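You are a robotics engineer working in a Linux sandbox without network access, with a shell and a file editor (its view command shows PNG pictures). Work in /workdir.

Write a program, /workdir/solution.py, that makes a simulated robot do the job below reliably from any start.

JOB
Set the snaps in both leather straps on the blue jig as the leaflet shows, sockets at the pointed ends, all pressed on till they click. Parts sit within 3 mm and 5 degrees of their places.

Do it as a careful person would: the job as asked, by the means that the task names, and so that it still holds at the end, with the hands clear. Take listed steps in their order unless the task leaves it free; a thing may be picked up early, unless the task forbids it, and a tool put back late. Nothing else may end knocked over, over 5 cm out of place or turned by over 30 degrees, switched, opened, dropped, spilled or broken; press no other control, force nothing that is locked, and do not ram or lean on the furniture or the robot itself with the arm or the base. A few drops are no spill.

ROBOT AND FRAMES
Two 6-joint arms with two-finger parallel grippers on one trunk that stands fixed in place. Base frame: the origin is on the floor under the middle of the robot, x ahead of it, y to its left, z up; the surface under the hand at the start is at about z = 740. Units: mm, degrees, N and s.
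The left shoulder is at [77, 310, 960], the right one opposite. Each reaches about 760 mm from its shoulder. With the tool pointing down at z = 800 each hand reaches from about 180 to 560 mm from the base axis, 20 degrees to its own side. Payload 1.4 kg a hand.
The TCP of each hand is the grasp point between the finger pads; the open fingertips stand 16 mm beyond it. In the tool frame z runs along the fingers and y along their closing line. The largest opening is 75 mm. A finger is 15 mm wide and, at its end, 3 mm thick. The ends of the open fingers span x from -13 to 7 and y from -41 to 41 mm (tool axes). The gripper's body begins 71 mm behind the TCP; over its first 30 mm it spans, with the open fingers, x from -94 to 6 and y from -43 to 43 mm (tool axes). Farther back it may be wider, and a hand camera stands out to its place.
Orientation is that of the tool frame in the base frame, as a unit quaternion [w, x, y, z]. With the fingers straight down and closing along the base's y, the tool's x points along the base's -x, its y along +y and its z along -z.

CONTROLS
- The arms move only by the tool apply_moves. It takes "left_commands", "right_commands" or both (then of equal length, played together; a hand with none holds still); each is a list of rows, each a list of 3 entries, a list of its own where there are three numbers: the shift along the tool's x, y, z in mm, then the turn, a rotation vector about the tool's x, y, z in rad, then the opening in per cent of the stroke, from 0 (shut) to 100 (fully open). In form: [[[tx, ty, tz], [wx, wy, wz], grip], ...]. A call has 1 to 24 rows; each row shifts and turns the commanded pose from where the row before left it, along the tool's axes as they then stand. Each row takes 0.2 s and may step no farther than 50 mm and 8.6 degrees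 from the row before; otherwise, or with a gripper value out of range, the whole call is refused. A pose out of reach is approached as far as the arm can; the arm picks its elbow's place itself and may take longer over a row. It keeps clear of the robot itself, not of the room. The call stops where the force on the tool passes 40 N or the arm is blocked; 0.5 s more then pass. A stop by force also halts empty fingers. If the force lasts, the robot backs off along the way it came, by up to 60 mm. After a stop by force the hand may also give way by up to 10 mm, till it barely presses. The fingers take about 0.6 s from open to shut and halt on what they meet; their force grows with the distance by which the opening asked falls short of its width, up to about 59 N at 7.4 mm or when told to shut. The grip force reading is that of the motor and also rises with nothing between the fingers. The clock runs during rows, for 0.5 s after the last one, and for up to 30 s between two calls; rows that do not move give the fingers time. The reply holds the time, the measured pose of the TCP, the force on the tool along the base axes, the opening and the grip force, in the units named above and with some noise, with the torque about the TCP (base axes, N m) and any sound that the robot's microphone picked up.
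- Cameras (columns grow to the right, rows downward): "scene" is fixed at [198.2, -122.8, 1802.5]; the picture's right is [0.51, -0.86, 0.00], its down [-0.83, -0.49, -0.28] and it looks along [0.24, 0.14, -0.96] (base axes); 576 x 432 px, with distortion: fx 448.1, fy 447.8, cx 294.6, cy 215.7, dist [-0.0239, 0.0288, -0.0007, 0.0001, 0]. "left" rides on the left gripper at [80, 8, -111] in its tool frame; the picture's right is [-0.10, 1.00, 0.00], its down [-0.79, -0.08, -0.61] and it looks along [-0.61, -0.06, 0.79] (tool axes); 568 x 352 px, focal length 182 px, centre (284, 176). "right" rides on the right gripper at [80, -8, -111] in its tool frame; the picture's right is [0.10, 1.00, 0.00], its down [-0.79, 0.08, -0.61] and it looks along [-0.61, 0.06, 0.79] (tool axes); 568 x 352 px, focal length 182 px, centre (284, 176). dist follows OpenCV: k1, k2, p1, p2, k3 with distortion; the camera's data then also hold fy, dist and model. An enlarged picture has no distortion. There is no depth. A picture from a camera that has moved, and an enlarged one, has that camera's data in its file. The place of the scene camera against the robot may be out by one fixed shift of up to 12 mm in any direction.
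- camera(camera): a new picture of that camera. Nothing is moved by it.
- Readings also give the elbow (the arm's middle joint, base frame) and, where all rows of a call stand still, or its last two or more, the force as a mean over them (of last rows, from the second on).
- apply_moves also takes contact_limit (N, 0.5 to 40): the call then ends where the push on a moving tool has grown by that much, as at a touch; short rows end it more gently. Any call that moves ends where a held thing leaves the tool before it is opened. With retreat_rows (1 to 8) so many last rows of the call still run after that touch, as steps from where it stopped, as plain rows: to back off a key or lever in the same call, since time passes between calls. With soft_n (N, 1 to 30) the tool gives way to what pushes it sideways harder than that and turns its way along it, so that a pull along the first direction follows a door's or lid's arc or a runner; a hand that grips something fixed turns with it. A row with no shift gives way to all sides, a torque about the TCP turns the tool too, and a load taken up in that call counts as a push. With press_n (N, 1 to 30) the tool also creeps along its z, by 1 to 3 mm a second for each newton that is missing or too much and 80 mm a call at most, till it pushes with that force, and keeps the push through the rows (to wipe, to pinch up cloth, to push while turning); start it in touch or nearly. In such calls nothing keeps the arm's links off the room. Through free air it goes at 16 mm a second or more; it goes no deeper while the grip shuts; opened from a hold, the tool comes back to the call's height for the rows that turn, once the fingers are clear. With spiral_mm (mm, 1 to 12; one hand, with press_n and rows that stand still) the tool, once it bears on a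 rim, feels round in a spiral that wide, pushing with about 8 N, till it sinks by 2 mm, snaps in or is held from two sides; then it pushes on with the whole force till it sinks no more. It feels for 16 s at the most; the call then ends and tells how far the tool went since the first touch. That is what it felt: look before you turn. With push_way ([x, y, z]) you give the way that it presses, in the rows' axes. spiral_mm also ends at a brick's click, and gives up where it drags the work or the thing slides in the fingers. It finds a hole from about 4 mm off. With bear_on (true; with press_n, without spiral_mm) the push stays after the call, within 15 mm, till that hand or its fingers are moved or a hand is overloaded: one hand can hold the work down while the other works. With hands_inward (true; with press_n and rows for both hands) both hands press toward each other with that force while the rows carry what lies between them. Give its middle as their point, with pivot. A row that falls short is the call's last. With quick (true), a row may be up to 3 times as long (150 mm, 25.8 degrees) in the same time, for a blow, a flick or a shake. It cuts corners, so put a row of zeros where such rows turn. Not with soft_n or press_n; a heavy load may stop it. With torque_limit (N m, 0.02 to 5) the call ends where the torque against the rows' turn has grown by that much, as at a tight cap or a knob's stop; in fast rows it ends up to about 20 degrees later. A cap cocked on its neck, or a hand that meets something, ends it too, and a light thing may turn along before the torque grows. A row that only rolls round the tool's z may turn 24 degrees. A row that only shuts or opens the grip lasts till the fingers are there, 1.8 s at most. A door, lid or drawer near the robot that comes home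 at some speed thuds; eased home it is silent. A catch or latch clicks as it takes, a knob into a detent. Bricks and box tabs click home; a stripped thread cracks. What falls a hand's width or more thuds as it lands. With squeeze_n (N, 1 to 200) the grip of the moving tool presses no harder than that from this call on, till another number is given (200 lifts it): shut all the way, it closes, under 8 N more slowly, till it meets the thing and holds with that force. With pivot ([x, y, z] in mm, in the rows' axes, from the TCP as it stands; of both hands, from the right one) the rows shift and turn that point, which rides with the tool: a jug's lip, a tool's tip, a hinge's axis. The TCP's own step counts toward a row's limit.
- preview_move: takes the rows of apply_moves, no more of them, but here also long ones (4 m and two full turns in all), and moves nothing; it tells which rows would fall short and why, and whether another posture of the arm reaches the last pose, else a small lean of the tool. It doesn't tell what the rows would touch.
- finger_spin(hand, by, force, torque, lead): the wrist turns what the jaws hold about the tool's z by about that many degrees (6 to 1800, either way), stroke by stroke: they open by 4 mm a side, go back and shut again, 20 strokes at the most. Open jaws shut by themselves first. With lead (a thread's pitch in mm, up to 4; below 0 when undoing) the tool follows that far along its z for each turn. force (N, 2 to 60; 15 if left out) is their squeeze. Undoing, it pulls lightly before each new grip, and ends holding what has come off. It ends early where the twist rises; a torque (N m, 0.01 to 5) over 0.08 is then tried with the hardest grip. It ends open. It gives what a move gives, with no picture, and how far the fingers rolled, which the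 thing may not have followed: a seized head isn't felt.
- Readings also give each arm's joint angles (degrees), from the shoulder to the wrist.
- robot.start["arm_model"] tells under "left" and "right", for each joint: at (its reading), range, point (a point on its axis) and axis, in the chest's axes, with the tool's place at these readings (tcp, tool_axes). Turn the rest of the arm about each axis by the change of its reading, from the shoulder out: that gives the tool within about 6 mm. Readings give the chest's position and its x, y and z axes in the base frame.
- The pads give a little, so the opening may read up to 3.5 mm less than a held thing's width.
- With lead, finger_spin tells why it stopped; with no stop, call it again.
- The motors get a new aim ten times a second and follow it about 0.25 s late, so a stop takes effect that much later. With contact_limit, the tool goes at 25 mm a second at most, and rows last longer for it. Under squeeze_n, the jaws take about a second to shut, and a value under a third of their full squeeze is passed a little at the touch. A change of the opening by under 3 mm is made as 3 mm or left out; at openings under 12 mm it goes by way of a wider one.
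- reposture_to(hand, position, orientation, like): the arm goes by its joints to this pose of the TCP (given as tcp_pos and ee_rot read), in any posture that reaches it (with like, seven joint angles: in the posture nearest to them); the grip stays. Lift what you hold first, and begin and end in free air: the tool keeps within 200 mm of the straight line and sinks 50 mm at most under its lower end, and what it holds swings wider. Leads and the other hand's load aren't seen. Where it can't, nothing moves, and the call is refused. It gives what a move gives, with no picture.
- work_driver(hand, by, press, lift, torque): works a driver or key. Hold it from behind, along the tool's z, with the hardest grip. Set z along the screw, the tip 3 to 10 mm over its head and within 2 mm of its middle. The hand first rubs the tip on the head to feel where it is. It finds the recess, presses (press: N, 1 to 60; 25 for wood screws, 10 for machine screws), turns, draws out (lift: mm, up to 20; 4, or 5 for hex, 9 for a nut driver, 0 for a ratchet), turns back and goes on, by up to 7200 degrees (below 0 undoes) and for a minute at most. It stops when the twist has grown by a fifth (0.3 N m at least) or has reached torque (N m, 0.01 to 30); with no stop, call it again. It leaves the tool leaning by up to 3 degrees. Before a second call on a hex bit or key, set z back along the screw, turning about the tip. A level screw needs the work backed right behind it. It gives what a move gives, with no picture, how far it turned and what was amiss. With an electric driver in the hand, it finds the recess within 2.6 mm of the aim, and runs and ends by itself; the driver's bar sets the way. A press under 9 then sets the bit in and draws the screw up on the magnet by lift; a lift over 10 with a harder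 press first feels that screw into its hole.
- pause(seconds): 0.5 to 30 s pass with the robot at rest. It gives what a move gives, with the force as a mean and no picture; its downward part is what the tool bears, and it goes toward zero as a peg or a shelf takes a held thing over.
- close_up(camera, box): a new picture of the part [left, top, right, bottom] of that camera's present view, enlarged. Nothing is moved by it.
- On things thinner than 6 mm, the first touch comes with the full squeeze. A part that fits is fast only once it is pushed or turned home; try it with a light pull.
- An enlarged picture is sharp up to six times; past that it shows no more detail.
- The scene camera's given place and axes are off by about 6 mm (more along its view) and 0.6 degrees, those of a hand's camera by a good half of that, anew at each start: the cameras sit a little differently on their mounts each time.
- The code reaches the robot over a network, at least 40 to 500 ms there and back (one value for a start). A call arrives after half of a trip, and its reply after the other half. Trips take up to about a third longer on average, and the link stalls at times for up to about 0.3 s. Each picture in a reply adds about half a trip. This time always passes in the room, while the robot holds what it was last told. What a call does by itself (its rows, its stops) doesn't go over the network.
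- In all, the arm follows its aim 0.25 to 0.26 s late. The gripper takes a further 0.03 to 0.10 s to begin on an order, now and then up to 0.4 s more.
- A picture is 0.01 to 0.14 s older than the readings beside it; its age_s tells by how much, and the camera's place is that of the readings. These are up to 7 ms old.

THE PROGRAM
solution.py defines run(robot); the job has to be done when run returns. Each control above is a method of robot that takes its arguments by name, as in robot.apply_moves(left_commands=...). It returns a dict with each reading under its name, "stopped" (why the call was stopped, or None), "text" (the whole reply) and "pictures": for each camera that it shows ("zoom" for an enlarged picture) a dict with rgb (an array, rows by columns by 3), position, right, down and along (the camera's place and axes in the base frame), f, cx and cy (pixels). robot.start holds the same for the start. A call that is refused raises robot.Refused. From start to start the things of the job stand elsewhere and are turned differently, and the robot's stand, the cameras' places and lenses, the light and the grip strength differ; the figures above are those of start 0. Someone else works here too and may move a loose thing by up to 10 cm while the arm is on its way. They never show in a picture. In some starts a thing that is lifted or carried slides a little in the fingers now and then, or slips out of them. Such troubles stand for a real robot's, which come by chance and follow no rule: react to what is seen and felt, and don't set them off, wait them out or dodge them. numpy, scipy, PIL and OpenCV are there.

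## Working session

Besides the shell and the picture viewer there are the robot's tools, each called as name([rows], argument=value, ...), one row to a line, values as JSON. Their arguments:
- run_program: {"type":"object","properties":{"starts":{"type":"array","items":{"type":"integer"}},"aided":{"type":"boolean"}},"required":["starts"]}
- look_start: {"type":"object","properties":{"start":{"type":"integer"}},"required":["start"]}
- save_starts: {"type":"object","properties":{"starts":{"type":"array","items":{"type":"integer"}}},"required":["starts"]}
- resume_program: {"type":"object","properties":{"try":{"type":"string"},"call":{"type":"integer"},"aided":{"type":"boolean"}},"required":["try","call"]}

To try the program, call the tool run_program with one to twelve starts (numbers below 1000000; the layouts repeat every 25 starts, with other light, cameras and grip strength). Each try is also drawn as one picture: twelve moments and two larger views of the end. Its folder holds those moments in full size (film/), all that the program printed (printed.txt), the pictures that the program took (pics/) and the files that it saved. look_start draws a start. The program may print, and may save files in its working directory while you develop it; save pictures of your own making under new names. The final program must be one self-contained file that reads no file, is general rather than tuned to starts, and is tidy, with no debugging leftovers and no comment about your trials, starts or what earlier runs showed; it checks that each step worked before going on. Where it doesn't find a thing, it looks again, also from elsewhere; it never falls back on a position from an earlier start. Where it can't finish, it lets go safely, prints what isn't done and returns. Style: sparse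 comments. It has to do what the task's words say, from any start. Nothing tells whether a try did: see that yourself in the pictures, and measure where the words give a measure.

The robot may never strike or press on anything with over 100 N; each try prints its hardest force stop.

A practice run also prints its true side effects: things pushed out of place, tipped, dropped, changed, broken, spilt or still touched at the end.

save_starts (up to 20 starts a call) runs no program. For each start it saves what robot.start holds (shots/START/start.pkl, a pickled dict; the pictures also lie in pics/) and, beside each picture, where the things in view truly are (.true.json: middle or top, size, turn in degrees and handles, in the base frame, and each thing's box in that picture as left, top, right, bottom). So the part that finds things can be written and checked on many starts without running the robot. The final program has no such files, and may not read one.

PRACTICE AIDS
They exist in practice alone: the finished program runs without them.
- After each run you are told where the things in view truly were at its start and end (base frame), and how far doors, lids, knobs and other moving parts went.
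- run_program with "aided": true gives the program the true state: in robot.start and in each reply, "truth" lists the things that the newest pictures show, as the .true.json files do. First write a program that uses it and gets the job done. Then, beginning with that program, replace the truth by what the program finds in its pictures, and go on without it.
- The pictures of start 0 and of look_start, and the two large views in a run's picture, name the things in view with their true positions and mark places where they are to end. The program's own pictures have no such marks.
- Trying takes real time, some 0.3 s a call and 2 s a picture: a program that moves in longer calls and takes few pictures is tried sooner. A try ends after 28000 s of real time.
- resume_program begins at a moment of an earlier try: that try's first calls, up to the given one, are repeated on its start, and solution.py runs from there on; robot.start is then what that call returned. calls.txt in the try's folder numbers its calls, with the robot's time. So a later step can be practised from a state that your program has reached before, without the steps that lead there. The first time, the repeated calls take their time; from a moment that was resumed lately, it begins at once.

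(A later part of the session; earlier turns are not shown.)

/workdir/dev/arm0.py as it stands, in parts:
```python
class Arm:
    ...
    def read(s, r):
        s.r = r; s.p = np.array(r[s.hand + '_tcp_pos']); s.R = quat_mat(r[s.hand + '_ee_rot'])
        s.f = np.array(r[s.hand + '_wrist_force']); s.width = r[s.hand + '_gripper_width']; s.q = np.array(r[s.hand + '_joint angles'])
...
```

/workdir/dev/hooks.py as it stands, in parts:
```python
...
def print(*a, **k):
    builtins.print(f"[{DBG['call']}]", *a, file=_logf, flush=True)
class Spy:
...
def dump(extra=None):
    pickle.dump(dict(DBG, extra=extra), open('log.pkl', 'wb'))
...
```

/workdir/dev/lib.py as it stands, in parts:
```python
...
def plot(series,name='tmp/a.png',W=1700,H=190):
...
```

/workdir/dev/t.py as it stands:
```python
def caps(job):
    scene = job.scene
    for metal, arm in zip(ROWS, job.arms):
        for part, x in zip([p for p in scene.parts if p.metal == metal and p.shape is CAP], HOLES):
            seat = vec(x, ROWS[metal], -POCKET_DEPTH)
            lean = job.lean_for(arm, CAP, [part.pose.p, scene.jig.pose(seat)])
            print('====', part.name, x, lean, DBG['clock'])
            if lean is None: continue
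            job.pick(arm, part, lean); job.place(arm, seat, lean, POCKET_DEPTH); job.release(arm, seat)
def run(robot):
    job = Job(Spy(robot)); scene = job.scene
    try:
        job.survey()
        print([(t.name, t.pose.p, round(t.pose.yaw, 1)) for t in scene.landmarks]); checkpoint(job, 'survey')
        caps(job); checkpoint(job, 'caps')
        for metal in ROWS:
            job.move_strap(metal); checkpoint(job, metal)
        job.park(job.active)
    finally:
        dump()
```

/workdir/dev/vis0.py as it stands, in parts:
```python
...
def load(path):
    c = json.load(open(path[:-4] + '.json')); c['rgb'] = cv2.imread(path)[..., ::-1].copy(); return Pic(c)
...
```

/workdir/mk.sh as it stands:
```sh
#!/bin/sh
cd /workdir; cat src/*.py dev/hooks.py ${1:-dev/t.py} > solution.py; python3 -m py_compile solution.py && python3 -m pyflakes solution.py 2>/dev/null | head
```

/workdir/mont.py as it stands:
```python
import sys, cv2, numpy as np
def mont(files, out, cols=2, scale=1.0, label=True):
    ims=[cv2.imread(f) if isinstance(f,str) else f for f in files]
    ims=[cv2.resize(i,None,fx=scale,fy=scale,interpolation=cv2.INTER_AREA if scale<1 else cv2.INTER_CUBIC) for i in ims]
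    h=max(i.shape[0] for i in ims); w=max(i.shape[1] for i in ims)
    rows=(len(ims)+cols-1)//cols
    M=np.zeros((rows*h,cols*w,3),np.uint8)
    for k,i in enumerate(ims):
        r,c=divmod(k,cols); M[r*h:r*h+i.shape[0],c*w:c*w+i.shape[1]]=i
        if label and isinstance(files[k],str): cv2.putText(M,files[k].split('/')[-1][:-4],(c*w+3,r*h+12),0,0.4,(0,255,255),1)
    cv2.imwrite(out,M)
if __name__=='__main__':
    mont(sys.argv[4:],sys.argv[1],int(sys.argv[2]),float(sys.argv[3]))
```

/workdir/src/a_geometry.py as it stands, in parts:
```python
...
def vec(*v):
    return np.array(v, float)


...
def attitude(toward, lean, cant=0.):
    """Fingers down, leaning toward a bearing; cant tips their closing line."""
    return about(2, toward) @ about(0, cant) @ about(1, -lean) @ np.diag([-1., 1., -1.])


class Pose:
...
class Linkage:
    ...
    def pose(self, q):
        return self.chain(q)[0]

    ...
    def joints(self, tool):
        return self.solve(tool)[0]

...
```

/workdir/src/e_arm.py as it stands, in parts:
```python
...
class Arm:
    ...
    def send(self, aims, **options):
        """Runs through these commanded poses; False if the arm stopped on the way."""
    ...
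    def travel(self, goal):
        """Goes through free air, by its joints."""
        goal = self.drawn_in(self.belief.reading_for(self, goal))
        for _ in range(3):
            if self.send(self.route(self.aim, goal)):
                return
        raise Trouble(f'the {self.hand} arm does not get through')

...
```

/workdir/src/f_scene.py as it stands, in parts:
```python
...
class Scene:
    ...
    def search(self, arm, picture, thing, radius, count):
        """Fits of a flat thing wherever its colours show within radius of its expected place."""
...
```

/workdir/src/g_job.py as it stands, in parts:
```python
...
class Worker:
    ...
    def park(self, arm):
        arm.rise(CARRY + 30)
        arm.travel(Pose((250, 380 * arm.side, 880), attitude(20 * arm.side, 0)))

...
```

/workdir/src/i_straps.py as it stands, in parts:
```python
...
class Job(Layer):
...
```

View /workdir/runs/014_start9/film.png

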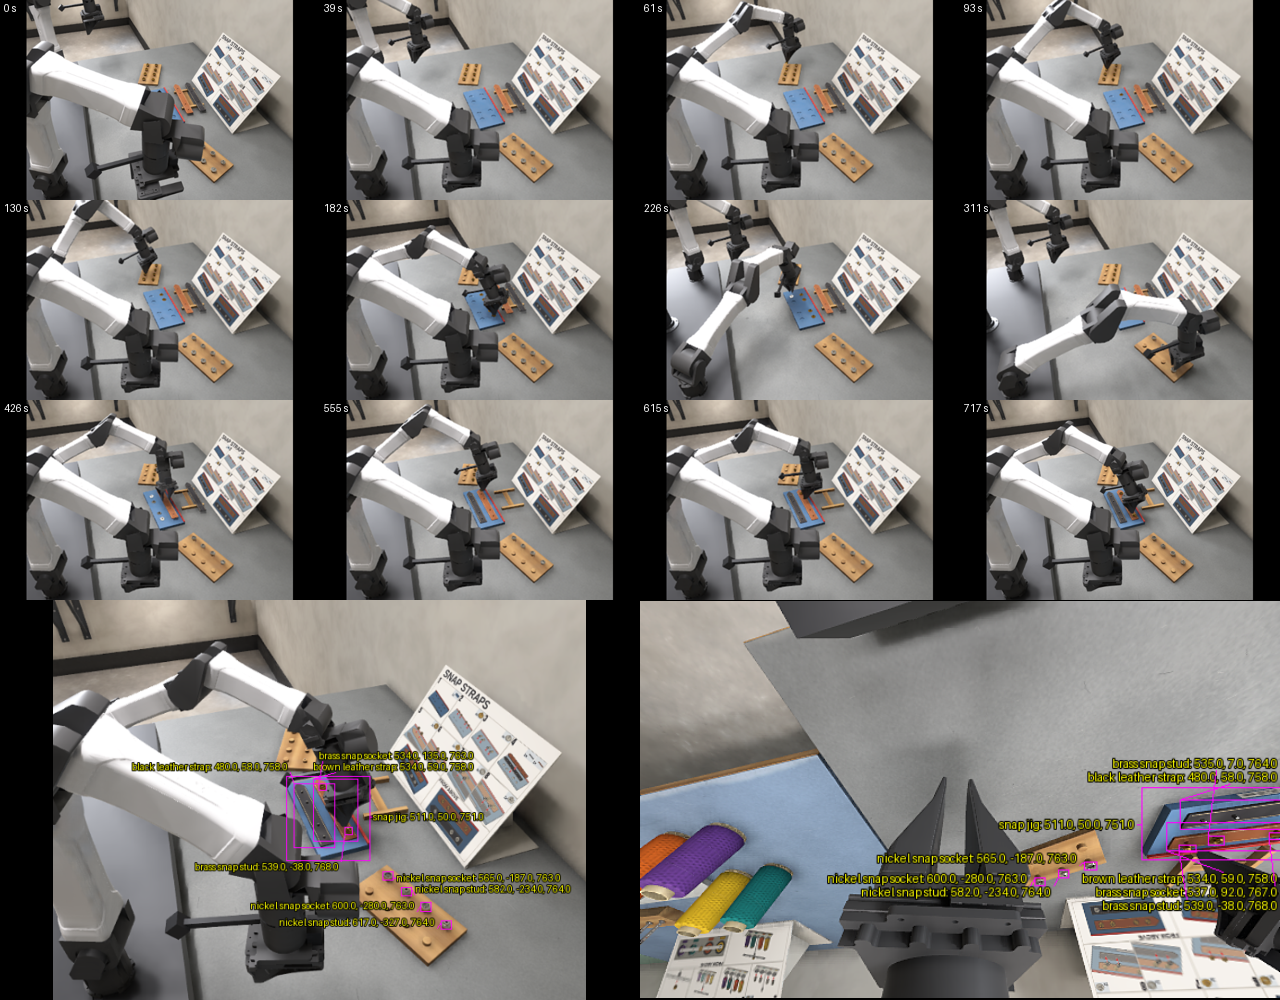

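```bash
cd /workdir && cat > tmp/m4.py <<'EOF'
import sys; sys.path.insert(0,'dev')
from lib import *
for run in ('013_start2','013_start9'):
    rec=pickle.load(open(f'runs/{run}/rec.pkl','rb'))
    idx=[i for i,r in enumerate(rec) if r[0]=='jump']
    for j,i in enumerate(idx):
        A=np.array([r[1] for r in rec[i-1:i+16]]); Q=np.array([r[2] for r in rec[i-1:i+16]])
        print(run,j,'aim-read',(A-Q)[1:,j]); print('      dq     ',np.diff(Q[:,j])[1:])
print(rec[10][6])
EOF
python3 tmp/m4.py
```

```text
013_start2 0 aim-read [-0.27 -0.17 -0.21  0.02  0.07  0.07  0.13  0.24  0.28  0.36  0.39  0.43  0.3   0.33  0.36  0.37]
      dq      [ 0.02  0.16 -0.1   0.07  0.12  0.07  0.01  0.08  0.04  0.09  0.08  0.25  0.09  0.09  0.12]
013_start2 1 aim-read [-1.14 -0.52 -0.29 -0.09  0.19  0.41  0.52  0.59  0.43  0.43  0.66  0.8   1.    0.28  0.51  0.48]
      dq      [-0.37  0.02  0.05 -0.03  0.04  0.13  0.19  0.41  0.24  0.03  0.11  0.06  0.97  0.02  0.28]
013_start2 2 aim-read [-0.67 -0.14 -0.04  0.23  0.36  0.56  0.21  0.24  0.52  0.39  0.51  0.71  0.68  0.53  0.66  0.68]
      dq      [-0.28  0.15 -0.02  0.12  0.05  0.6   0.22 -0.03  0.38  0.13  0.04  0.28  0.4   0.13  0.23]
013_start2 3 aim-read [-0.56 -0.01 -0.17  0.25  0.5  -0.01  0.22  0.29  0.1   0.4   0.23  0.18  0.41  0.52  0.33  0.56]
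      dq      [-0.3   0.41 -0.17  0.    0.76  0.02  0.18  0.44 -0.05  0.41  0.3   0.02  0.14  0.44  0.02]
013_start2 4 aim-read [-0.3  -0.18  0.09  0.33  0.53  0.59  0.6   0.61  0.87  0.5   0.39  0.77  0.54  0.56  0.3   0.56]
      dq      [ 0.13 -0.02  0.01  0.05  0.19  0.24  0.24 -0.01  0.62  0.35 -0.13  0.48  0.23  0.51 -0.01]
013_start2 5 aim-read [-0.23  0.04  0.25  0.45  0.48  0.51  0.61  0.62  0.68  0.52  0.45  0.57  0.58  0.6   0.59  0.61]
      dq      [-0.02  0.04  0.05  0.23  0.21  0.15  0.24  0.19  0.41  0.32  0.13  0.24  0.24  0.26  0.23]
013_start9 0 aim-read [-0.33 -0.17 -0.09 -0.03  0.09  0.19  0.2   0.27  0.31  0.32  0.37  0.39  0.09  0.14  0.13  0.18]
      dq      [-0.04  0.04  0.06  0.    0.02  0.11  0.05  0.08  0.12  0.07  0.1   0.42  0.07  0.13  0.08]
013_start9 1 aim-read [-1.24 -0.91 -0.62 -0.4  -0.12  0.12  0.27  0.58  0.63  0.5   0.74  0.81  0.81  0.66  0.77  0.27]
      dq      [-0.08 -0.03  0.03 -0.03  0.01  0.1  -0.06  0.2   0.38  0.01  0.18  0.25  0.4   0.14  0.75]
013_start9 2 aim-read [-1.07 -0.71 -0.24 -0.23  0.18 -0.44 -0.22  0.12  0.05  0.29  0.53  0.21  0.39  0.46  0.63  0.38]
      dq      [-0.11 -0.21  0.24 -0.17  0.88  0.03 -0.09  0.32  0.01  0.01  0.57  0.07  0.18  0.09  0.49]
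013_start9 3 aim-read [-0.84 -0.04  0.21  0.32  0.56  0.18  0.44  0.56  0.8   0.55  0.41  0.47  0.54  0.41  0.68  0.85]
      dq      [-0.54 -0.01  0.15  0.01  0.63 -0.02  0.13  0.01  0.51  0.38  0.2   0.17  0.38 -0.02  0.08]
013_start9 4 aim-read [-0.62 -0.36 -0.1   0.16  0.4   0.4   0.67  0.81  0.16  0.21  0.47  0.48  0.73  0.49  0.75  0.39]
      dq      [-0.01 -0.01 -0.01  0.01  0.25 -0.02  0.11  0.9   0.2  -0.02  0.24  0.    0.5  -0.01  0.61]
013_start9 5 aim-read [-0.46 -0.06  0.23  0.41  0.38  0.41  0.77  0.4   0.78  0.32  0.54  0.85  0.46  0.71  0.42  0.58]
      dq      [-0.15 -0.05  0.08  0.27  0.22 -0.11  0.62 -0.13  0.71  0.02 -0.05  0.63  0.    0.54  0.09]
clock: 11.4
left_tcp_pos: [476.7, 104.6, 857.2]
left_ee_rot: [0.119, 0.218, 0.968, -0.023]
left_wrist_force: [-0.2, -0.7, 0.6]
left_torque: [0.02, 0.02, 0.01]
left_gripper_width: 75.0
left_grip_force: 0.1
left_joint angles: [25.3, 42.7, 0.0, 73.3, 50.2, 90.3, -0.2]
left_elbow: [239.8, 215.0, 1153.9]
right_tcp_pos: [275.8, -442.2, 957.4]
right_ee_rot: [-0.007, 0.001, 1.0, -0.004]
right_wrist_force: [0.1, 0.5, -0.3]
right_torque: [-0.03, 0.02, -0.01]
right_gripper_width: 75.0
right_grip_force: 0.1
right_joint angles: [-28.3, 6.0, 0.0, 103.5, 71.0, 90.7, -28.2]
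right_elbow: [102.0, -322.0, 1222.9]
left joints allow a turn about the tool's z of: [120.0, -120.0]
chest position: [-0.2, 0.1, 960.0]
chest axes: [[1.0, 0.0, 0.0], [0.0, 1.0, 0.0], [0.0, 0.0, 1.0]]
```

```bash
cd /workdir && cat > tmp/m5.py <<'EOF'
import sys; sys.path.insert(0,'dev')
from lib import *
ser=[]
rec=pickle.load(open(f'runs/013_start9/rec.pkl','rb'))
R=[r for r in rec if r[0] in('step','wait')]
A=np.array([r[1] for r in R]); Q=np.array([r[2] for r in R]); x=np.arange(len(R))
for j in range(6): ser.append((f'joint {j}',[(x,A[:,j]-A[0,j]),(x,Q[:,j]-A[0,j])]))
plot(ser,'tmp/a.png',1700,170)
EOF
python3 tmp/m5.py
```

```text
(no output)
```

View /workdir/tmp/a.png

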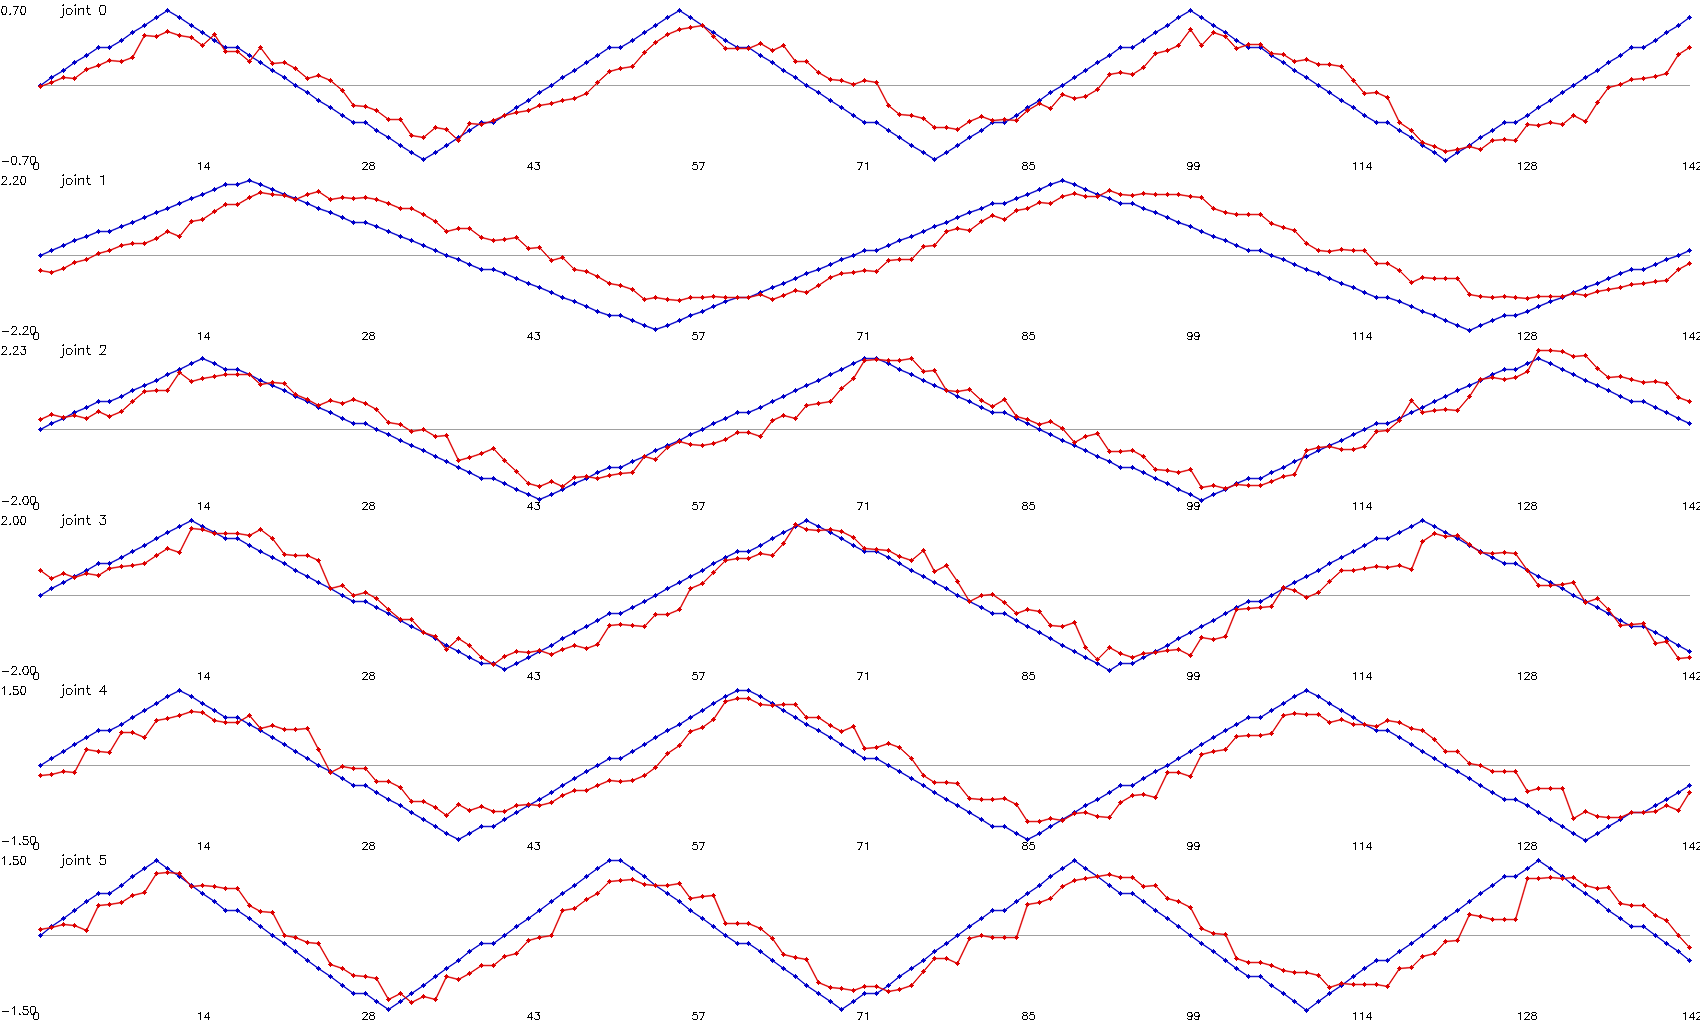

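```bash
cd /workdir && cat > dev/id2.py <<'EOF'
def run(robot):
    job = Job(Spy(robot)); arm = job.arms[0]; L = arm.linkage; rec = []; rng = np.random.default_rng(1)
    def note(tag):
        rec.append((tag, L.joints(arm.aim), L.joints(arm.read), arm.read.p, arm.aim.p, arm.force, arm.text))
    job.park(arm)
    goal = Pose((500, 100, 830), attitude(-25, 22))
    arm.travel(goal); note('travel')
    q0 = L.joints(goal); C = L.pose(q0).inv * goal
    go = lambda *qs: arm.send([L.pose(q) * C for q in qs])
    E = np.eye(6); band = vec(.25, .85, .55, .5, .5, .5); centre = vec(0, -.25, -.1, 0, 0, 0)
    for j in (0, 2, 3, 4):
        for k in range(12):
            t = q0 + E[j] * rng.uniform(-.4, .4)
            a, b = t - E[j] * 3 * band, t + E[j] * band
            go(a, a, b, b, b); note(f'one{j}')
            go(b, b); note(f'wait{j}')
    for k in range(14):
        t = q0 + rng.uniform(-.3, .3, 6)
        a, b = t - 3 * band, t + band
        go(a, a, b, b, b); note('all')
        c = L.joints(arm.read) + centre
        go(c, c); note('centre')
        go(c + E[1] * 1.0, c + E[1] * 1.6, c + E[1] * 1.6); note('down')
    for k in range(14):
        t = q0 + rng.uniform(-.3, .3, 6)
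        go(*[t + band * A * (-1) ** i for i, A in enumerate(np.linspace(3, .4, 14))], t); note('dither')
    for k in range(14):
        t = q0 + rng.uniform(-.3, .3, 6)
        go(t - 4 * band, t - 4 * band, *[t + band * A for A in np.linspace(-1, 1, 6)], t + band, t); note('slow')
    for j in (3, 4):
        for amp in (.6, .8, 1., 1.3, 1.6):
            for k in range(6):
                c = q0.copy(); c[j] = L.joints(arm.read)[j]; s = 1 if k < 3 else -1
                go(c, c + E[j] * amp * s, c, c); note(f'pulse{j} {amp * s}')
    pickle.dump(rec, open('rec.pkl', 'wb'))
EOF
./mk.sh dev/id2.py
```

```text
(no output)
```

run_program(starts=[2,9,5])

```text
start 2: the program ran to its end; ended at 375 s after 228 calls; force stops 0; side effects: none; picture: runs/015_start2/film.png
truly, at the start (base frame, mm): snap jig middle [419.0, 74.0, 751.0], turned -172.0 degrees; brass snap cap middle [523.0, 391.0, 767.0], turned -120.0 degrees; brass snap cap middle [498.0, 348.0, 767.0], turned -120.0 degrees; brass snap cap middle [473.0, 304.0, 767.0], turned -120.0 degrees; brass snap cap middle [449.0, 261.0, 767.0], turned -120.0 degrees; brown leather strap middle [605.0, 11.0, 756.0], turned -90.0 degrees; nickel snap cap middle [385.0, -195.0, 767.0], turned -61.0 degrees; nickel snap cap middle [409.0, -239.0, 767.0], turned -61.0 degrees; nickel snap cap middle [433.0, -283.0, 767.0], turned -61.0 degrees; nickel snap cap middle [457.0, -327.0, 767.0], turned -61.0 degrees; black leather strap middle [669.0, 11.0, 756.0], turned -90.0 degrees; brass snap socket middle [519.0, 279.0, 763.0], turned -120.0 degrees; brass snap socket middle [568.0, 365.0, 763.0], turned -120.0 degrees; brass snap stud middle [494.0, 235.0, 764.0], turned -120.0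 degrees; brass snap stud middle [543.0, 322.0, 764.0], turned -120.0 degrees; nickel snap socket middle [479.0, -258.0, 763.0], turned -61.0 degrees
truly, at the end (base frame, mm): snap jig middle [419.0, 74.0, 751.0], turned -172.0 degrees; brass snap cap middle [523.0, 391.0, 767.0], turned -120.0 degrees; brass snap cap middle [498.0, 348.0, 767.0], turned -120.0 degrees; brass snap cap middle [473.0, 304.0, 767.0], turned -120.0 degrees; brass snap cap middle [449.0, 261.0, 767.0], turned -120.0 degrees; brown leather strap middle [605.0, 11.0, 756.0], turned -90.0 degrees; nickel snap cap middle [385.0, -195.0, 767.0], turned -61.0 degrees; nickel snap cap middle [409.0, -239.0, 767.0], turned -61.0 degrees; nickel snap cap middle [433.0, -283.0, 767.0], turned -61.0 degrees; nickel snap cap middle [457.0, -327.0, 767.0], turned -61.0 degrees; black leather strap middle [669.0, 11.0, 756.0], turned -90.0 degrees; brass snap socket middle [519.0, 279.0, 763.0], turned -120.0 degrees; brass snap socket middle [568.0, 365.0, 763.0], turned -120.0 degrees; brass snap stud middle [494.0, 235.0, 764.0], turned -120.0 degrees; brass snap stud middle [543.0, 322.0, 764.0], turned -120.0 degrees; nickel snap socket middle [479.0, -258.0, 763.0], turned -61.0 degrees

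start 9: the program ran to its end; ended at 387 s after 228 calls; force stops 0; side effects: none; picture: runs/015_start9/film.png
truly, at the start (base frame, mm): snap jig middle [511.0, 50.0, 751.0], turned -90.0 degrees; brass snap cap middle [549.0, 429.0, 767.0], turned -115.0 degrees; brass snap cap middle [528.0, 383.0, 767.0], turned -115.0 degrees; brass snap cap middle [507.0, 338.0, 767.0], turned -115.0 degrees; brass snap cap middle [487.0, 292.0, 767.0], turned -115.0 degrees; brown leather strap middle [625.0, 78.0, 756.0], turned -95.0 degrees; nickel snap cap middle [516.0, -205.0, 767.0], turned -70.0 degrees; nickel snap cap middle [534.0, -252.0, 767.0], turned -70.0 degrees; nickel snap cap middle [551.0, -299.0, 767.0], turned -70.0 degrees; nickel snap cap middle [568.0, -345.0, 767.0], turned -70.0 degrees; black leather strap middle [689.0, 73.0, 756.0], turned -95.0 degrees; brass snap socket middle [555.0, 316.0, 763.0], turned -115.0 degrees; brass snap socket middle [596.0, 407.0, 763.0], turned -115.0 degrees; brass snap stud middle [534.0, 271.0, 764.0], turned -115.0 degrees; brass snap stud middle [575.0, 362.0, 764.0], turned -115.0 degrees; nickel snap socket middle [600.0, -280.0, 763.0], turned -70.0 degrees
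truly, at the end (base frame, mm): snap jig middle [511.0, 50.0, 751.0], turned -90.0 degrees; brass snap cap middle [549.0, 429.0, 767.0], turned -115.0 degrees; brass snap cap middle [528.0, 383.0, 767.0], turned -115.0 degrees; brass snap cap middle [507.0, 338.0, 767.0], turned -115.0 degrees; brass snap cap middle [487.0, 292.0, 767.0], turned -115.0 degrees; brown leather strap middle [625.0, 78.0, 756.0], turned -95.0 degrees; nickel snap cap middle [516.0, -205.0, 767.0], turned -70.0 degrees; nickel snap cap middle [534.0, -252.0, 767.0], turned -70.0 degrees; nickel snap cap middle [551.0, -299.0, 767.0], turned -70.0 degrees; nickel snap cap middle [568.0, -345.0, 767.0], turned -70.0 degrees; black leather strap middle [689.0, 73.0, 756.0], turned -95.0 degrees; brass snap socket middle [555.0, 316.0, 763.0], turned -115.0 degrees; brass snap stud middle [534.0, 271.0, 764.0], turned -115.0 degrees; brass snap stud middle [575.0, 362.0, 764.0], turned -115.0 degrees; nickel snap socket middle [600.0, -280.0, 763.0], turned -70.0 degrees; nickel snap socket middle [565.0, -187.0, 763.0], turned -70.0 degrees

start 5: the program ran to its end; ended at 428 s after 228 calls; force stops 0; side effects: none; picture: runs/015_start5/film.png
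truly, at the start (base frame, mm): snap jig middle [511.0, -50.0, 751.0], turned -90.0 degrees; brass snap cap middle [495.0, 361.0, 767.0], turned -104.0 degrees; brass snap cap middle [483.0, 312.0, 767.0], turned -104.0 degrees; brass snap cap middle [472.0, 264.0, 767.0], turned -104.0 degrees; brass snap cap middle [460.0, 215.0, 767.0], turned -104.0 degrees; brown leather strap middle [619.0, 13.0, 756.0], turned -94.0 degrees; nickel snap cap middle [466.0, -271.0, 767.0], turned -119.0 degrees; nickel snap cap middle [441.0, -315.0, 767.0], turned -119.0 degrees; nickel snap cap middle [417.0, -358.0, 767.0], turned -119.0 degrees; nickel snap cap middle [392.0, -402.0, 767.0], turned -119.0 degrees; black leather strap middle [683.0, 9.0, 756.0], turned -94.0 degrees; brass snap socket middle [522.0, 251.0, 763.0], turned -104.0 degrees; brass snap socket middle [546.0, 349.0, 763.0], turned -104.0 degrees; brass snap stud middle [510.0, 203.0, 764.0], turned -104.0 degrees; brass snap stud middle [534.0, 300.0, 764.0], turned -104.0 degrees; nickel snap socket middle [462.0, -384.0, 763.0], turned -119.0 degrees
truly, at the end (base frame, mm): snap jig middle [511.0, -50.0, 751.0], turned -90.0 degrees; brass snap cap middle [495.0, 361.0, 767.0], turned -104.0 degrees; brass snap cap middle [483.0, 312.0, 767.0], turned -104.0 degrees; brass snap cap middle [472.0, 264.0, 767.0], turned -104.0 degrees; brass snap cap middle [460.0, 215.0, 767.0], turned -104.0 degrees; brown leather strap middle [619.0, 13.0, 756.0], turned -94.0 degrees; nickel snap cap middle [466.0, -271.0, 767.0], turned -119.0 degrees; nickel snap cap middle [441.0, -315.0, 767.0], turned -119.0 degrees; nickel snap cap middle [417.0, -358.0, 767.0], turned -119.0 degrees; nickel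 snap cap middle [392.0, -402.0, 767.0], turned -119.0 degrees; black leather strap middle [683.0, 9.0, 756.0], turned -94.0 degrees; brass snap socket middle [522.0, 251.0, 763.0], turned -104.0 degrees; brass snap socket middle [546.0, 349.0, 763.0], turned -104.0 degrees; brass snap stud middle [510.0, 203.0, 764.0], turned -104.0 degrees; brass snap stud middle [534.0, 300.0, 764.0], turned -104.0 degrees; nickel snap socket middle [462.0, -384.0, 763.0], turned -119.0 degrees
```

```bash
cd /workdir && cat > tmp/m6.py <<'EOF'
import sys; sys.path.insert(0,'dev')
from lib import *
for run in ('015_start2','015_start9','015_start5'):
    rec=pickle.load(open(f'runs/{run}/rec.pkl','rb')); print('=====',run)
    S=lambda t:[r for r in rec if r[0]==t]
    for j in (0,2,3,4):
        e=np.array([r[1][j]-r[2][j] for r in S(f'one{j}')]); w=np.array([r[1][j]-r[2][j] for r in S(f'wait{j}')])
        d=np.array([r[3]-r[4] for r in S(f'one{j}')]); dw=np.array([b[3]-a[3] for a,b in zip(S(f'one{j}'),S(f'wait{j}'))])
        print(j,'lag %.2f sd %.2f | after wait %.2f sd %.2f'%(e.mean(),e.std(),w.mean(),w.std()),'pos sd',d.std(0),'drift',abs(dw).max(0))
    for t in ('all','dither','slow'):
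        e=np.array([r[1]-r[2] for r in S(t)]); d=np.array([r[3]-r[4] for r in S(t)]); print(t,'lag',e.mean(0),'sd',e.std(0),'pos',d.mean(0),d.std(0))
    for a,b in (('all','centre'),('centre','down')):
        d=np.array([y[3]-x[3] for x,y in zip(S(a),S(b))]); q=np.array([y[2]-x[2] for x,y in zip(S(a),S(b))]); print(a,b,'pos',d.mean(0),d.std(0),'q',q.mean(0),q.std(0))
    for j in (3,4):
        idx=[i for i,r in enumerate(rec) if r[0].startswith(f'pulse{j}')]
        print('pulse',j,np.array([norm(rec[i][3]-rec[i-1][3])*np.sign(rec[i][2][j]-rec[i-1][2][j]) for i in idx]).round(1).reshape(5,6).tolist())
EOF
python3 tmp/m6.py
```

```text
===== 015_start2
0 lag 0.31 sd 0.06 | after wait 0.30 sd 0.07 pos sd [0.65 0.47 0.36] drift [0.1 0.1 0.2]
2 lag 0.57 sd 0.27 | after wait 0.56 sd 0.25 pos sd [1.36 0.83 1.34] drift [1.4 0.3 1. ]
3 lag 0.10 sd 0.25 | after wait 0.09 sd 0.24 pos sd [1.02 0.43 1.04] drift [0.1 0.1 0.1]
4 lag 0.44 sd 0.14 | after wait 0.44 sd 0.14 pos sd [0.37 0.36 0.5 ] drift [0.1 0.1 0.1]
all lag [0.25 1.11 0.08 0.45 0.47 0.24] sd [0.09 0.25 0.16 0.22 0.1  0.15] pos [ 3.05 -5.36  9.63] [0.99 0.78 1.84]
dither lag [-0.02  0.2  -0.59  0.39  0.11 -0.05] sd [0.1  0.14 0.26 0.2  0.1  0.13] pos [-1.18  0.42 -0.97] [0.82 0.6  0.74]
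slow lag [ 0.13  0.52 -1.13  0.47 -0.01 -0.08] sd [0.1  0.2  0.37 0.26 0.1  0.09] pos [-3.38  0.45 -1.03] [0.91 0.67 0.71]
all centre pos [-0.86 -0.49 -0.23] [0.6  0.28 0.83] q [-0.06 -0.02  0.07  0.06 -0.1  -0.04] [0.04 0.08 0.2  0.25 0.07 0.05]
centre down pos [-0.41  0.18 -2.38] [0.57 0.49 1.07] q [ 0.    0.26  0.09 -0.16 -0.01  0.02] [0.06 0.13 0.19 0.24 0.08 0.06]
pulse 3 [[-1.1, -1.9, -1.4, -3.0, -3.6, -3.6], [-1.0, -0.5, -0.7, -4.1, -4.0, -2.6], [-2.0, -0.4, -0.9, -3.0, -2.4, -2.1], [0.3, 0.7, -0.6, -2.9, -4.3, -2.8], [-0.4, 0.1, 0.4, -3.9, -4.1, -3.2]]
pulse 4 [[55.2, 2.0, 0.7, 0.2, -0.4, -0.2], [0.2, 0.1, -0.2, -0.1, 0.2, 0.4], [-1.0, 0.5, 0.8, -0.1, -0.3, 0.8], [1.3, 2.1, 0.6, -0.9, -1.4, -1.2], [1.6, 0.2, 1.7, -0.8, -1.4, -1.7]]
===== 015_start9
0 lag 0.32 sd 0.09 | after wait 0.33 sd 0.09 pos sd [0.97 0.54 0.41] drift [0.1 0.1 0.1]
2 lag 0.50 sd 0.27 | after wait 0.48 sd 0.27 pos sd [1.09 0.57 1.42] drift [0.1 0.1 0.2]
3 lag 0.54 sd 0.16 | after wait 0.54 sd 0.17 pos sd [0.52 0.32 0.35] drift [0.1 0.1 0.1]
4 lag 0.46 sd 0.11 | after wait 0.47 sd 0.11 pos sd [0.18 0.38 0.16] drift [0.1 0.3 0.4]
all lag [0.31 1.32 0.08 0.52 0.53 0.32] sd [0.15 0.26 0.27 0.17 0.17 0.2 ] pos [ 3.39 -6.3  11.34] [1.05 0.99 1.96]
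dither lag [ 0.    0.34 -0.81  0.39  0.1  -0.03] sd [0.05 0.19 0.28 0.14 0.07 0.11] pos [-2.13  0.67 -0.97] [1.08 0.52 1.25]
slow lag [ 0.18  0.64 -1.35  0.57  0.   -0.08] sd [0.07 0.24 0.35 0.2  0.12 0.07] pos [-4.1   0.3  -1.06] [0.9  0.62 0.76]
all centre pos [-0.91 -0.66 -0.26] [0.74 0.52 1.03] q [-0.08 -0.02  0.08  0.03 -0.1  -0.  ] [0.08 0.13 0.13 0.15 0.07 0.04]
centre down pos [-0.69  0.46 -2.26] [0.63 0.54 1.5 ] q [ 0.    0.21  0.14 -0.1   0.04 -0.03] [0.08 0.21 0.16 0.14 0.08 0.05]
pulse 3 [[-1.7, -2.0, -1.0, -2.0, -2.7, -1.2], [-2.2, -2.0, -1.6, -2.8, -1.9, -2.6], [-1.5, -1.0, -1.2, -2.3, -2.3, -2.9], [-1.2, -0.7, -1.6, -3.8, -2.7, -1.7], [0.9, -0.2, -1.8, -3.2, -4.0, -4.8]]
pulse 4 [[-55.3, 0.4, 0.4, -0.2, -0.4, -1.0], [0.9, 0.3, 0.1, -0.1, -0.1, -0.7], [0.1, 1.0, 0.2, 0.2, 0.3, -0.4], [0.3, 1.6, 0.8, -0.4, -1.0, -0.5], [1.0, 0.8, 0.5, -1.0, -1.1, -1.4]]
===== 015_start5
0 lag 0.20 sd 0.08 | after wait 0.19 sd 0.08 pos sd [0.3  0.63 0.17] drift [0.1 0.1 0.1]
2 lag 0.50 sd 0.33 | after wait 0.44 sd 0.34 pos sd [1.35 0.65 1.8 ] drift [0.6 0.8 0.2]
3 lag 0.34 sd 0.20 | after wait 0.33 sd 0.21 pos sd [0.83 0.54 0.6 ] drift [0.3 0.2 0.2]
4 lag 0.42 sd 0.12 | after wait 0.42 sd 0.11 pos sd [0.35 0.23 0.13] drift [0.1 0.1 0.1]
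all lag [0.27 1.04 0.44 0.38 0.5  0.42] sd [0.1  0.23 0.31 0.24 0.14 0.14] pos [ 4.32 -6.39 10.78] [1.15 0.91 1.43]
dither lag [-0.05  0.12 -0.56  0.3   0.03  0.08] sd [0.05 0.16 0.21 0.22 0.1  0.12] pos [-1.42  0.98 -1.56] [0.98 0.64 1.44]
slow lag [ 0.15  0.58 -1.24  0.44 -0.05  0.07] sd [0.09 0.2  0.28 0.16 0.09 0.1 ] pos [-4.08  0.53 -1.12] [0.86 0.75 0.82]
all centre pos [-0.91 -0.41  0.4 ] [0.55 0.43 0.36] q [-0.06 -0.05 -0.04  0.24 -0.08 -0.04] [0.06 0.05 0.07 0.18 0.07 0.07]
centre down pos [-0.63 -0.04 -3.32] [0.58 0.54 1.54] q [-0.05  0.35  0.15 -0.26  0.05 -0.02] [0.07 0.2  0.12 0.12 0.06 0.05]
pulse 3 [[-1.1, -5.4, -0.3, -0.9, -1.4, -1.7], [-0.4, -2.9, 0.3, -0.9, -2.4, -2.1], [0.8, -0.4, -1.3, -1.3, -2.6, -3.0], [-2.6, 0.2, 1.0, -3.2, -3.6, -3.0], [0.8, 0.7, 0.4, -2.1, -1.1, -3.3]]
pulse 4 [[39.0, -0.4, 0.2, -2.1, -0.4, -0.8], [0.1, 0.0, 1.0, -0.5, -0.8, 1.2], [1.2, 1.6, 0.9, -0.7, -0.5, -0.8], [1.3, 0.4, 1.9, -0.6, -1.0, -1.1], [0.2, 1.9, 0.8, -0.9, -1.2, -1.5]]
```

```bash
cd /workdir && cat > tmp/m7.py <<'EOF'
import sys,re; sys.path.insert(0,'dev')
from lib import *
def J(t):
    a=np.array([float(v) for v in re.findall(r'-?[\d.]+', re.search(r'left_joint angles: (.*)', t).group(1))]); return a[[0,1,3,4,5,6]]
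for run in ('015_start2','015_start9','015_start5'):
    rec=pickle.load(open(f'runs/{run}/rec.pkl','rb')); print('=====',run)
    Q=np.array([r[2] for r in rec]); A=np.array([J(r[6]) for r in rec])
    sg=np.array([np.sign(np.corrcoef(Q[:,j],A[:,j])[0,1]) for j in range(6)]); off=(Q-A*sg).mean(0); print('sign',sg,'off',off,'sd',(Q-A*sg).std(0),'q',Q[0])
    rec=[(r[0],r[1],J(r[6])*sg+off,*r[3:]) for r in rec]
    S=lambda t:[r for r in rec if r[0]==t]
    for j in (0,2,3,4):
        e=np.array([r[1]-r[2] for r in S(f'one{j}')]); print(j,'lag',e.mean(0),'sd',e.std(0))
    for t in ('all','dither','slow'):
        e=np.array([r[1]-r[2] for r in S(t)]); print(t,'lag',e.mean(0),'sd',e.std(0))
    for a,b in (('all','centre'),('centre','down')):
        q=np.array([y[2]-x[2] for x,y in zip(S(a),S(b))]); print(a,b,'q',q.mean(0),q.std(0))
    if run=='015_start9':
        idx=[i for i,r in enumerate(rec) if r[0].startswith('pulse3')]
        for i in idx[:14]: print(rec[i][0],'dq',rec[i][2]-rec[i-1][2],'lag',rec[i][1]-rec[i][2])
        for r in S('one2'): print('one2',r[1]-rec[0][1],r[2]-rec[0][1])
EOF
python3 tmp/m7.py
```

```text
===== 015_start2
sign [-1.  1.  1.  1.  1. -1.] off [  0.01   0.   -13.74  13.73 -90.01   0.02] sd [0.04 0.05 0.09 0.09 0.06 0.06] q [-24.31  40.93  69.17  48.12  -0.49   0.53]
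0 lag [ 0.3   0.48 -0.13 -0.04  0.07 -0.01] sd [0.08 0.06 0.08 0.06 0.09 0.06]
2 lag [ 0.05  0.28  0.57 -0.14  0.07  0.12] sd [0.05 0.06 0.27 0.19 0.04 0.03]
3 lag [ 0.01  0.2   0.1   0.06 -0.    0.1 ] sd [0.04 0.05 0.24 0.21 0.03 0.05]
4 lag [ 0.02  0.16 -0.06 -0.09  0.45  0.08] sd [0.05 0.04 0.09 0.1  0.13 0.05]
all lag [0.24 1.11 0.08 0.5  0.48 0.24] sd [0.1  0.27 0.2  0.28 0.13 0.15]
dither lag [-0.03  0.19 -0.56  0.37  0.1  -0.05] sd [0.09 0.14 0.22 0.18 0.09 0.11]
slow lag [ 0.13  0.53 -1.15  0.49 -0.01 -0.08] sd [0.1  0.19 0.33 0.24 0.08 0.1 ]
all centre q [-0.06 -0.04  0.1   0.07 -0.11 -0.02] [0.05 0.08 0.17 0.22 0.09 0.04]
centre down q [-0.03  0.29  0.06 -0.13  0.02 -0.01] [0.07 0.14 0.13 0.16 0.07 0.03]
===== 015_start9
sign [-1.  1.  1.  1.  1. -1.] off [  0.     0.05 -13.86  13.8  -90.     0.01] sd [0.04 0.05 0.09 0.09 0.06 0.06] q [-24.4   41.33  68.64  48.53  -0.32   0.7 ]
0 lag [ 0.34  0.63 -0.3  -0.25  0.14  0.02] sd [0.07 0.04 0.11 0.14 0.09 0.03]
2 lag [ 0.03  0.41  0.52 -0.07  0.09  0.02] sd [0.05 0.11 0.27 0.16 0.   0.03]
3 lag [ 0.07  0.26 -0.25  0.56  0.09  0.02] sd [0.03 0.03 0.12 0.16 0.   0.03]
4 lag [ 0.06  0.27 -0.26 -0.12  0.44  0.  ] sd [0.06 0.04 0.03 0.04 0.1  0.04]
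all lag [0.29 1.32 0.09 0.51 0.53 0.29] sd [0.14 0.26 0.28 0.16 0.13 0.17]
dither lag [ 0.    0.34 -0.8   0.39  0.08 -0.04] sd [0.05 0.17 0.27 0.17 0.05 0.09]
slow lag [ 0.16  0.67 -1.4   0.62  0.02 -0.08] sd [0.07 0.23 0.31 0.16 0.1  0.06]
all centre q [-0.11 -0.03  0.06  0.05 -0.09 -0.01] [0.09 0.14 0.08 0.17 0.05 0.03]
centre down q [ 0.04  0.22  0.16 -0.13 -0.    0.  ] [0.08 0.18 0.13 0.12 0.05 0.  ]
pulse3 0.6 dq [ 0.1 -0.1  0.  -0.3  0.   0. ] lag [ 0.08  0.75 -1.65  0.36  0.09  0.23]
pulse3 0.6 dq [ 0.   0.   0.  -0.5  0.   0.1] lag [ 0.08  0.75 -1.65  0.49  0.09  0.13]
pulse3 0.6 dq [-0.1  0.   0.  -0.2  0.  -0.1] lag [ 0.18  0.75 -1.65  0.27  0.09  0.23]
pulse3 -0.6 dq [ 0.1  0.  -0.1 -0.3  0.   0.1] lag [ 0.08  0.75 -1.55  0.35  0.09  0.13]
pulse3 -0.6 dq [ 0.   0.   0.  -0.7  0.  -0.1] lag [ 0.08  0.75 -1.55  0.72  0.09  0.23]
pulse3 -0.6 dq [ 0.   0.   0.  -0.2  0.   0. ] lag [ 0.08  0.75 -1.55  0.37  0.09  0.23]
pulse3 0.8 dq [ 0.   0.   0.1 -0.6  0.   0. ] lag [ 0.08  0.75 -1.65  0.57  0.09  0.23]
pulse3 0.8 dq [ 0.   0.   0.  -0.5  0.   0. ] lag [ 0.08  0.75 -1.65  0.6   0.09  0.23]
pulse3 0.8 dq [ 0.   0.   0.  -0.4  0.   0. ] lag [ 0.08  0.75 -1.65  0.54  0.09  0.23]
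pulse3 -0.8 dq [-0.1  0.   0.  -0.6  0.   0. ] lag [ 0.18  0.75 -1.65  0.81  0.09  0.23]
pulse3 -0.8 dq [ 0.   0.  -0.1 -0.4  0.   0. ] lag [ 0.18  0.75 -1.55  0.59  0.09  0.23]
pulse3 -0.8 dq [ 0.  -0.1  0.1 -0.6  0.   0. ] lag [ 0.18  0.85 -1.65  0.71  0.09  0.23]
pulse3 1.0 dq [ 0.1  0.1  0.  -0.3  0.   0. ] lag [ 0.08  0.75 -1.65  0.18  0.09  0.23]
pulse3 1.0 dq [ 0.   0.   0.  -0.2  0.   0. ] lag [ 0.08  0.75 -1.65  0.25  0.09  0.23]
one2 [ 0.   -0.    0.41 -0.   -0.    0.  ] [-0.08 -0.55  0.25 -0.   -0.09 -0.03]
one2 [ 0.   -0.    0.78 -0.    0.    0.  ] [-0.08 -0.55  0.15  0.2  -0.09 -0.03]
one2 [-0.   -0.    0.39 -0.    0.   -0.  ] [-0.08 -0.55 -0.15 -0.   -0.09 -0.03]
one2 [ 0.   -0.    0.51  0.    0.   -0.  ] [-0.08 -0.55 -0.25 -0.   -0.09 -0.03]
one2 [ 0.   -0.    0.26 -0.   -0.    0.  ] [ 0.02 -0.35 -0.25  0.1  -0.09 -0.03]
one2 [ 0.   -0.    0.47 -0.   -0.    0.  ] [ 0.02 -0.45  0.35 -0.   -0.09 -0.03]
one2 [ 0.   -0.    0.31 -0.   -0.    0.  ] [-0.08 -0.35  0.15 -0.1  -0.09 -0.03]
one2 [ 0.   -0.    0.36 -0.    0.    0.  ] [ 0.02 -0.35  0.05 -0.2  -0.09 -0.03]
one2 [ 0.   -0.    0.75 -0.    0.   -0.  ] [ 0.02 -0.35 -0.05 -0.   -0.09 -0.03]
one2 [-0.   -0.    0.37 -0.    0.   -0.  ] [-0.08 -0.25 -0.65  0.4  -0.09 -0.03]
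one2 [-0.   -0.    0.54 -0.    0.   -0.  ] [ 0.02 -0.25 -0.05  0.3  -0.09 -0.03]
one2 [ 0.   -0.    0.93 -0.   -0.    0.  ] [ 0.02 -0.35  0.35  0.2  -0.09  0.07]
===== 015_start5
sign [-1.  1.  1.  1.  1. -1.] off [  0.    -0.01 -13.71  13.73 -90.01  -0.  ] sd [0.03 0.05 0.09 0.09 0.06 0.05] q [-24.24  41.24  69.06  47.98  -0.2    0.17]
0 lag [ 0.19  0.55 -0.44 -0.01  0.09  0.07] sd [0.09 0.04 0.03 0.   0.   0.05]
2 lag [ 0.06  0.24  0.49 -0.22  0.05  0.14] sd [0.06 0.12 0.33 0.15 0.05 0.  ]
3 lag [ 0.03  0.14 -0.2   0.35 -0.01  0.14] sd [0.05 0.   0.12 0.13 0.   0.  ]
4 lag [ 0.    0.14 -0.2  -0.17  0.42  0.08] sd [0.04 0.   0.05 0.09 0.12 0.05]
all lag [0.27 1.02 0.45 0.36 0.51 0.43] sd [0.11 0.23 0.31 0.24 0.13 0.12]
dither lag [-0.06  0.11 -0.58  0.3   0.04  0.09] sd [0.05 0.15 0.22 0.24 0.08 0.1 ]
slow lag [ 0.16  0.59 -1.27  0.47 -0.05  0.09] sd [0.11 0.19 0.25 0.15 0.09 0.1 ]
all centre q [-0.06 -0.07 -0.03  0.24 -0.06 -0.04] [0.07 0.06 0.06 0.18 0.06 0.05]
centre down q [-0.04  0.38  0.08 -0.21  0.02 -0.02] [0.08 0.18 0.1  0.1  0.07 0.04]
```

```bash
cd /workdir && cat > tmp/m8.py <<'EOF'
import sys,re; sys.path.insert(0,'dev')
from lib import *
ser=[]
for t in ('all','dither','slow'):
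  for run in ('015_start2','015_start9','015_start5'):
    rec=pickle.load(open(f'runs/{run}/rec.pkl','rb'))
    R=[r for r in rec if r[0]==t]; print(t,run,'elbow lag',np.array([r[1][2]-r[2][2] for r in R]).round(1).tolist())
EOF
python3 tmp/m8.py; sed -n '150,156p' runs/015_start9/calls.txt | cut -c1-300; cat runs/015_start9/log.txt | head
```

```text
all 015_start2 elbow lag [0.0, 0.1, 0.4, -0.0, 0.1, -0.1, 0.2, 0.1, 0.2, -0.1, 0.1, 0.3, -0.1, 0.0]
all 015_start9 elbow lag [-0.2, 0.4, -0.4, -0.2, 0.1, -0.0, 0.4, -0.1, 0.5, 0.4, -0.2, 0.3, 0.1, 0.1]
all 015_start5 elbow lag [0.8, 0.5, 0.9, 0.1, 0.2, 0.1, 0.9, 0.2, 0.9, 0.3, 0.3, 0.7, 0.1, 0.2]
dither 015_start2 elbow lag [-0.6, -0.9, -0.6, -0.4, -0.7, -0.2, -0.6, -0.7, -0.1, -0.4, -0.4, -0.7, -1.2, -0.6]
dither 015_start9 elbow lag [-0.6, -0.4, -0.8, -0.6, -1.4, -0.8, -0.8, -0.5, -0.4, -0.8, -1.1, -1.1, -0.8, -1.2]
dither 015_start5 elbow lag [-0.5, -0.5, -0.5, -0.7, -0.7, -0.5, -0.8, -0.2, -0.4, -0.4, -0.6, -0.7, -0.5, -1.0]
slow 015_start2 elbow lag [-0.2, -0.8, -1.1, -1.3, -1.0, -1.1, -1.0, -0.6, -1.6, -1.2, -1.5, -1.3, -1.5, -1.6]
slow 015_start9 elbow lag [-1.0, -1.0, -1.0, -1.0, -1.3, -1.2, -1.3, -1.5, -1.8, -1.6, -1.0, -2.0, -1.7, -1.7]
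slow 015_start5 elbow lag [-0.7, -1.0, -1.1, -1.4, -1.0, -1.0, -1.2, -1.7, -1.8, -1.2, -1.3, -1.3, -1.6, -1.2]
150 240.7 s apply_moves
151 245.5 s apply_moves
152 250.4 s apply_moves
153 255.2 s apply_moves
154 260.1 s apply_moves
155 263.0 s apply_moves
156 265.9 s apply_moves
```

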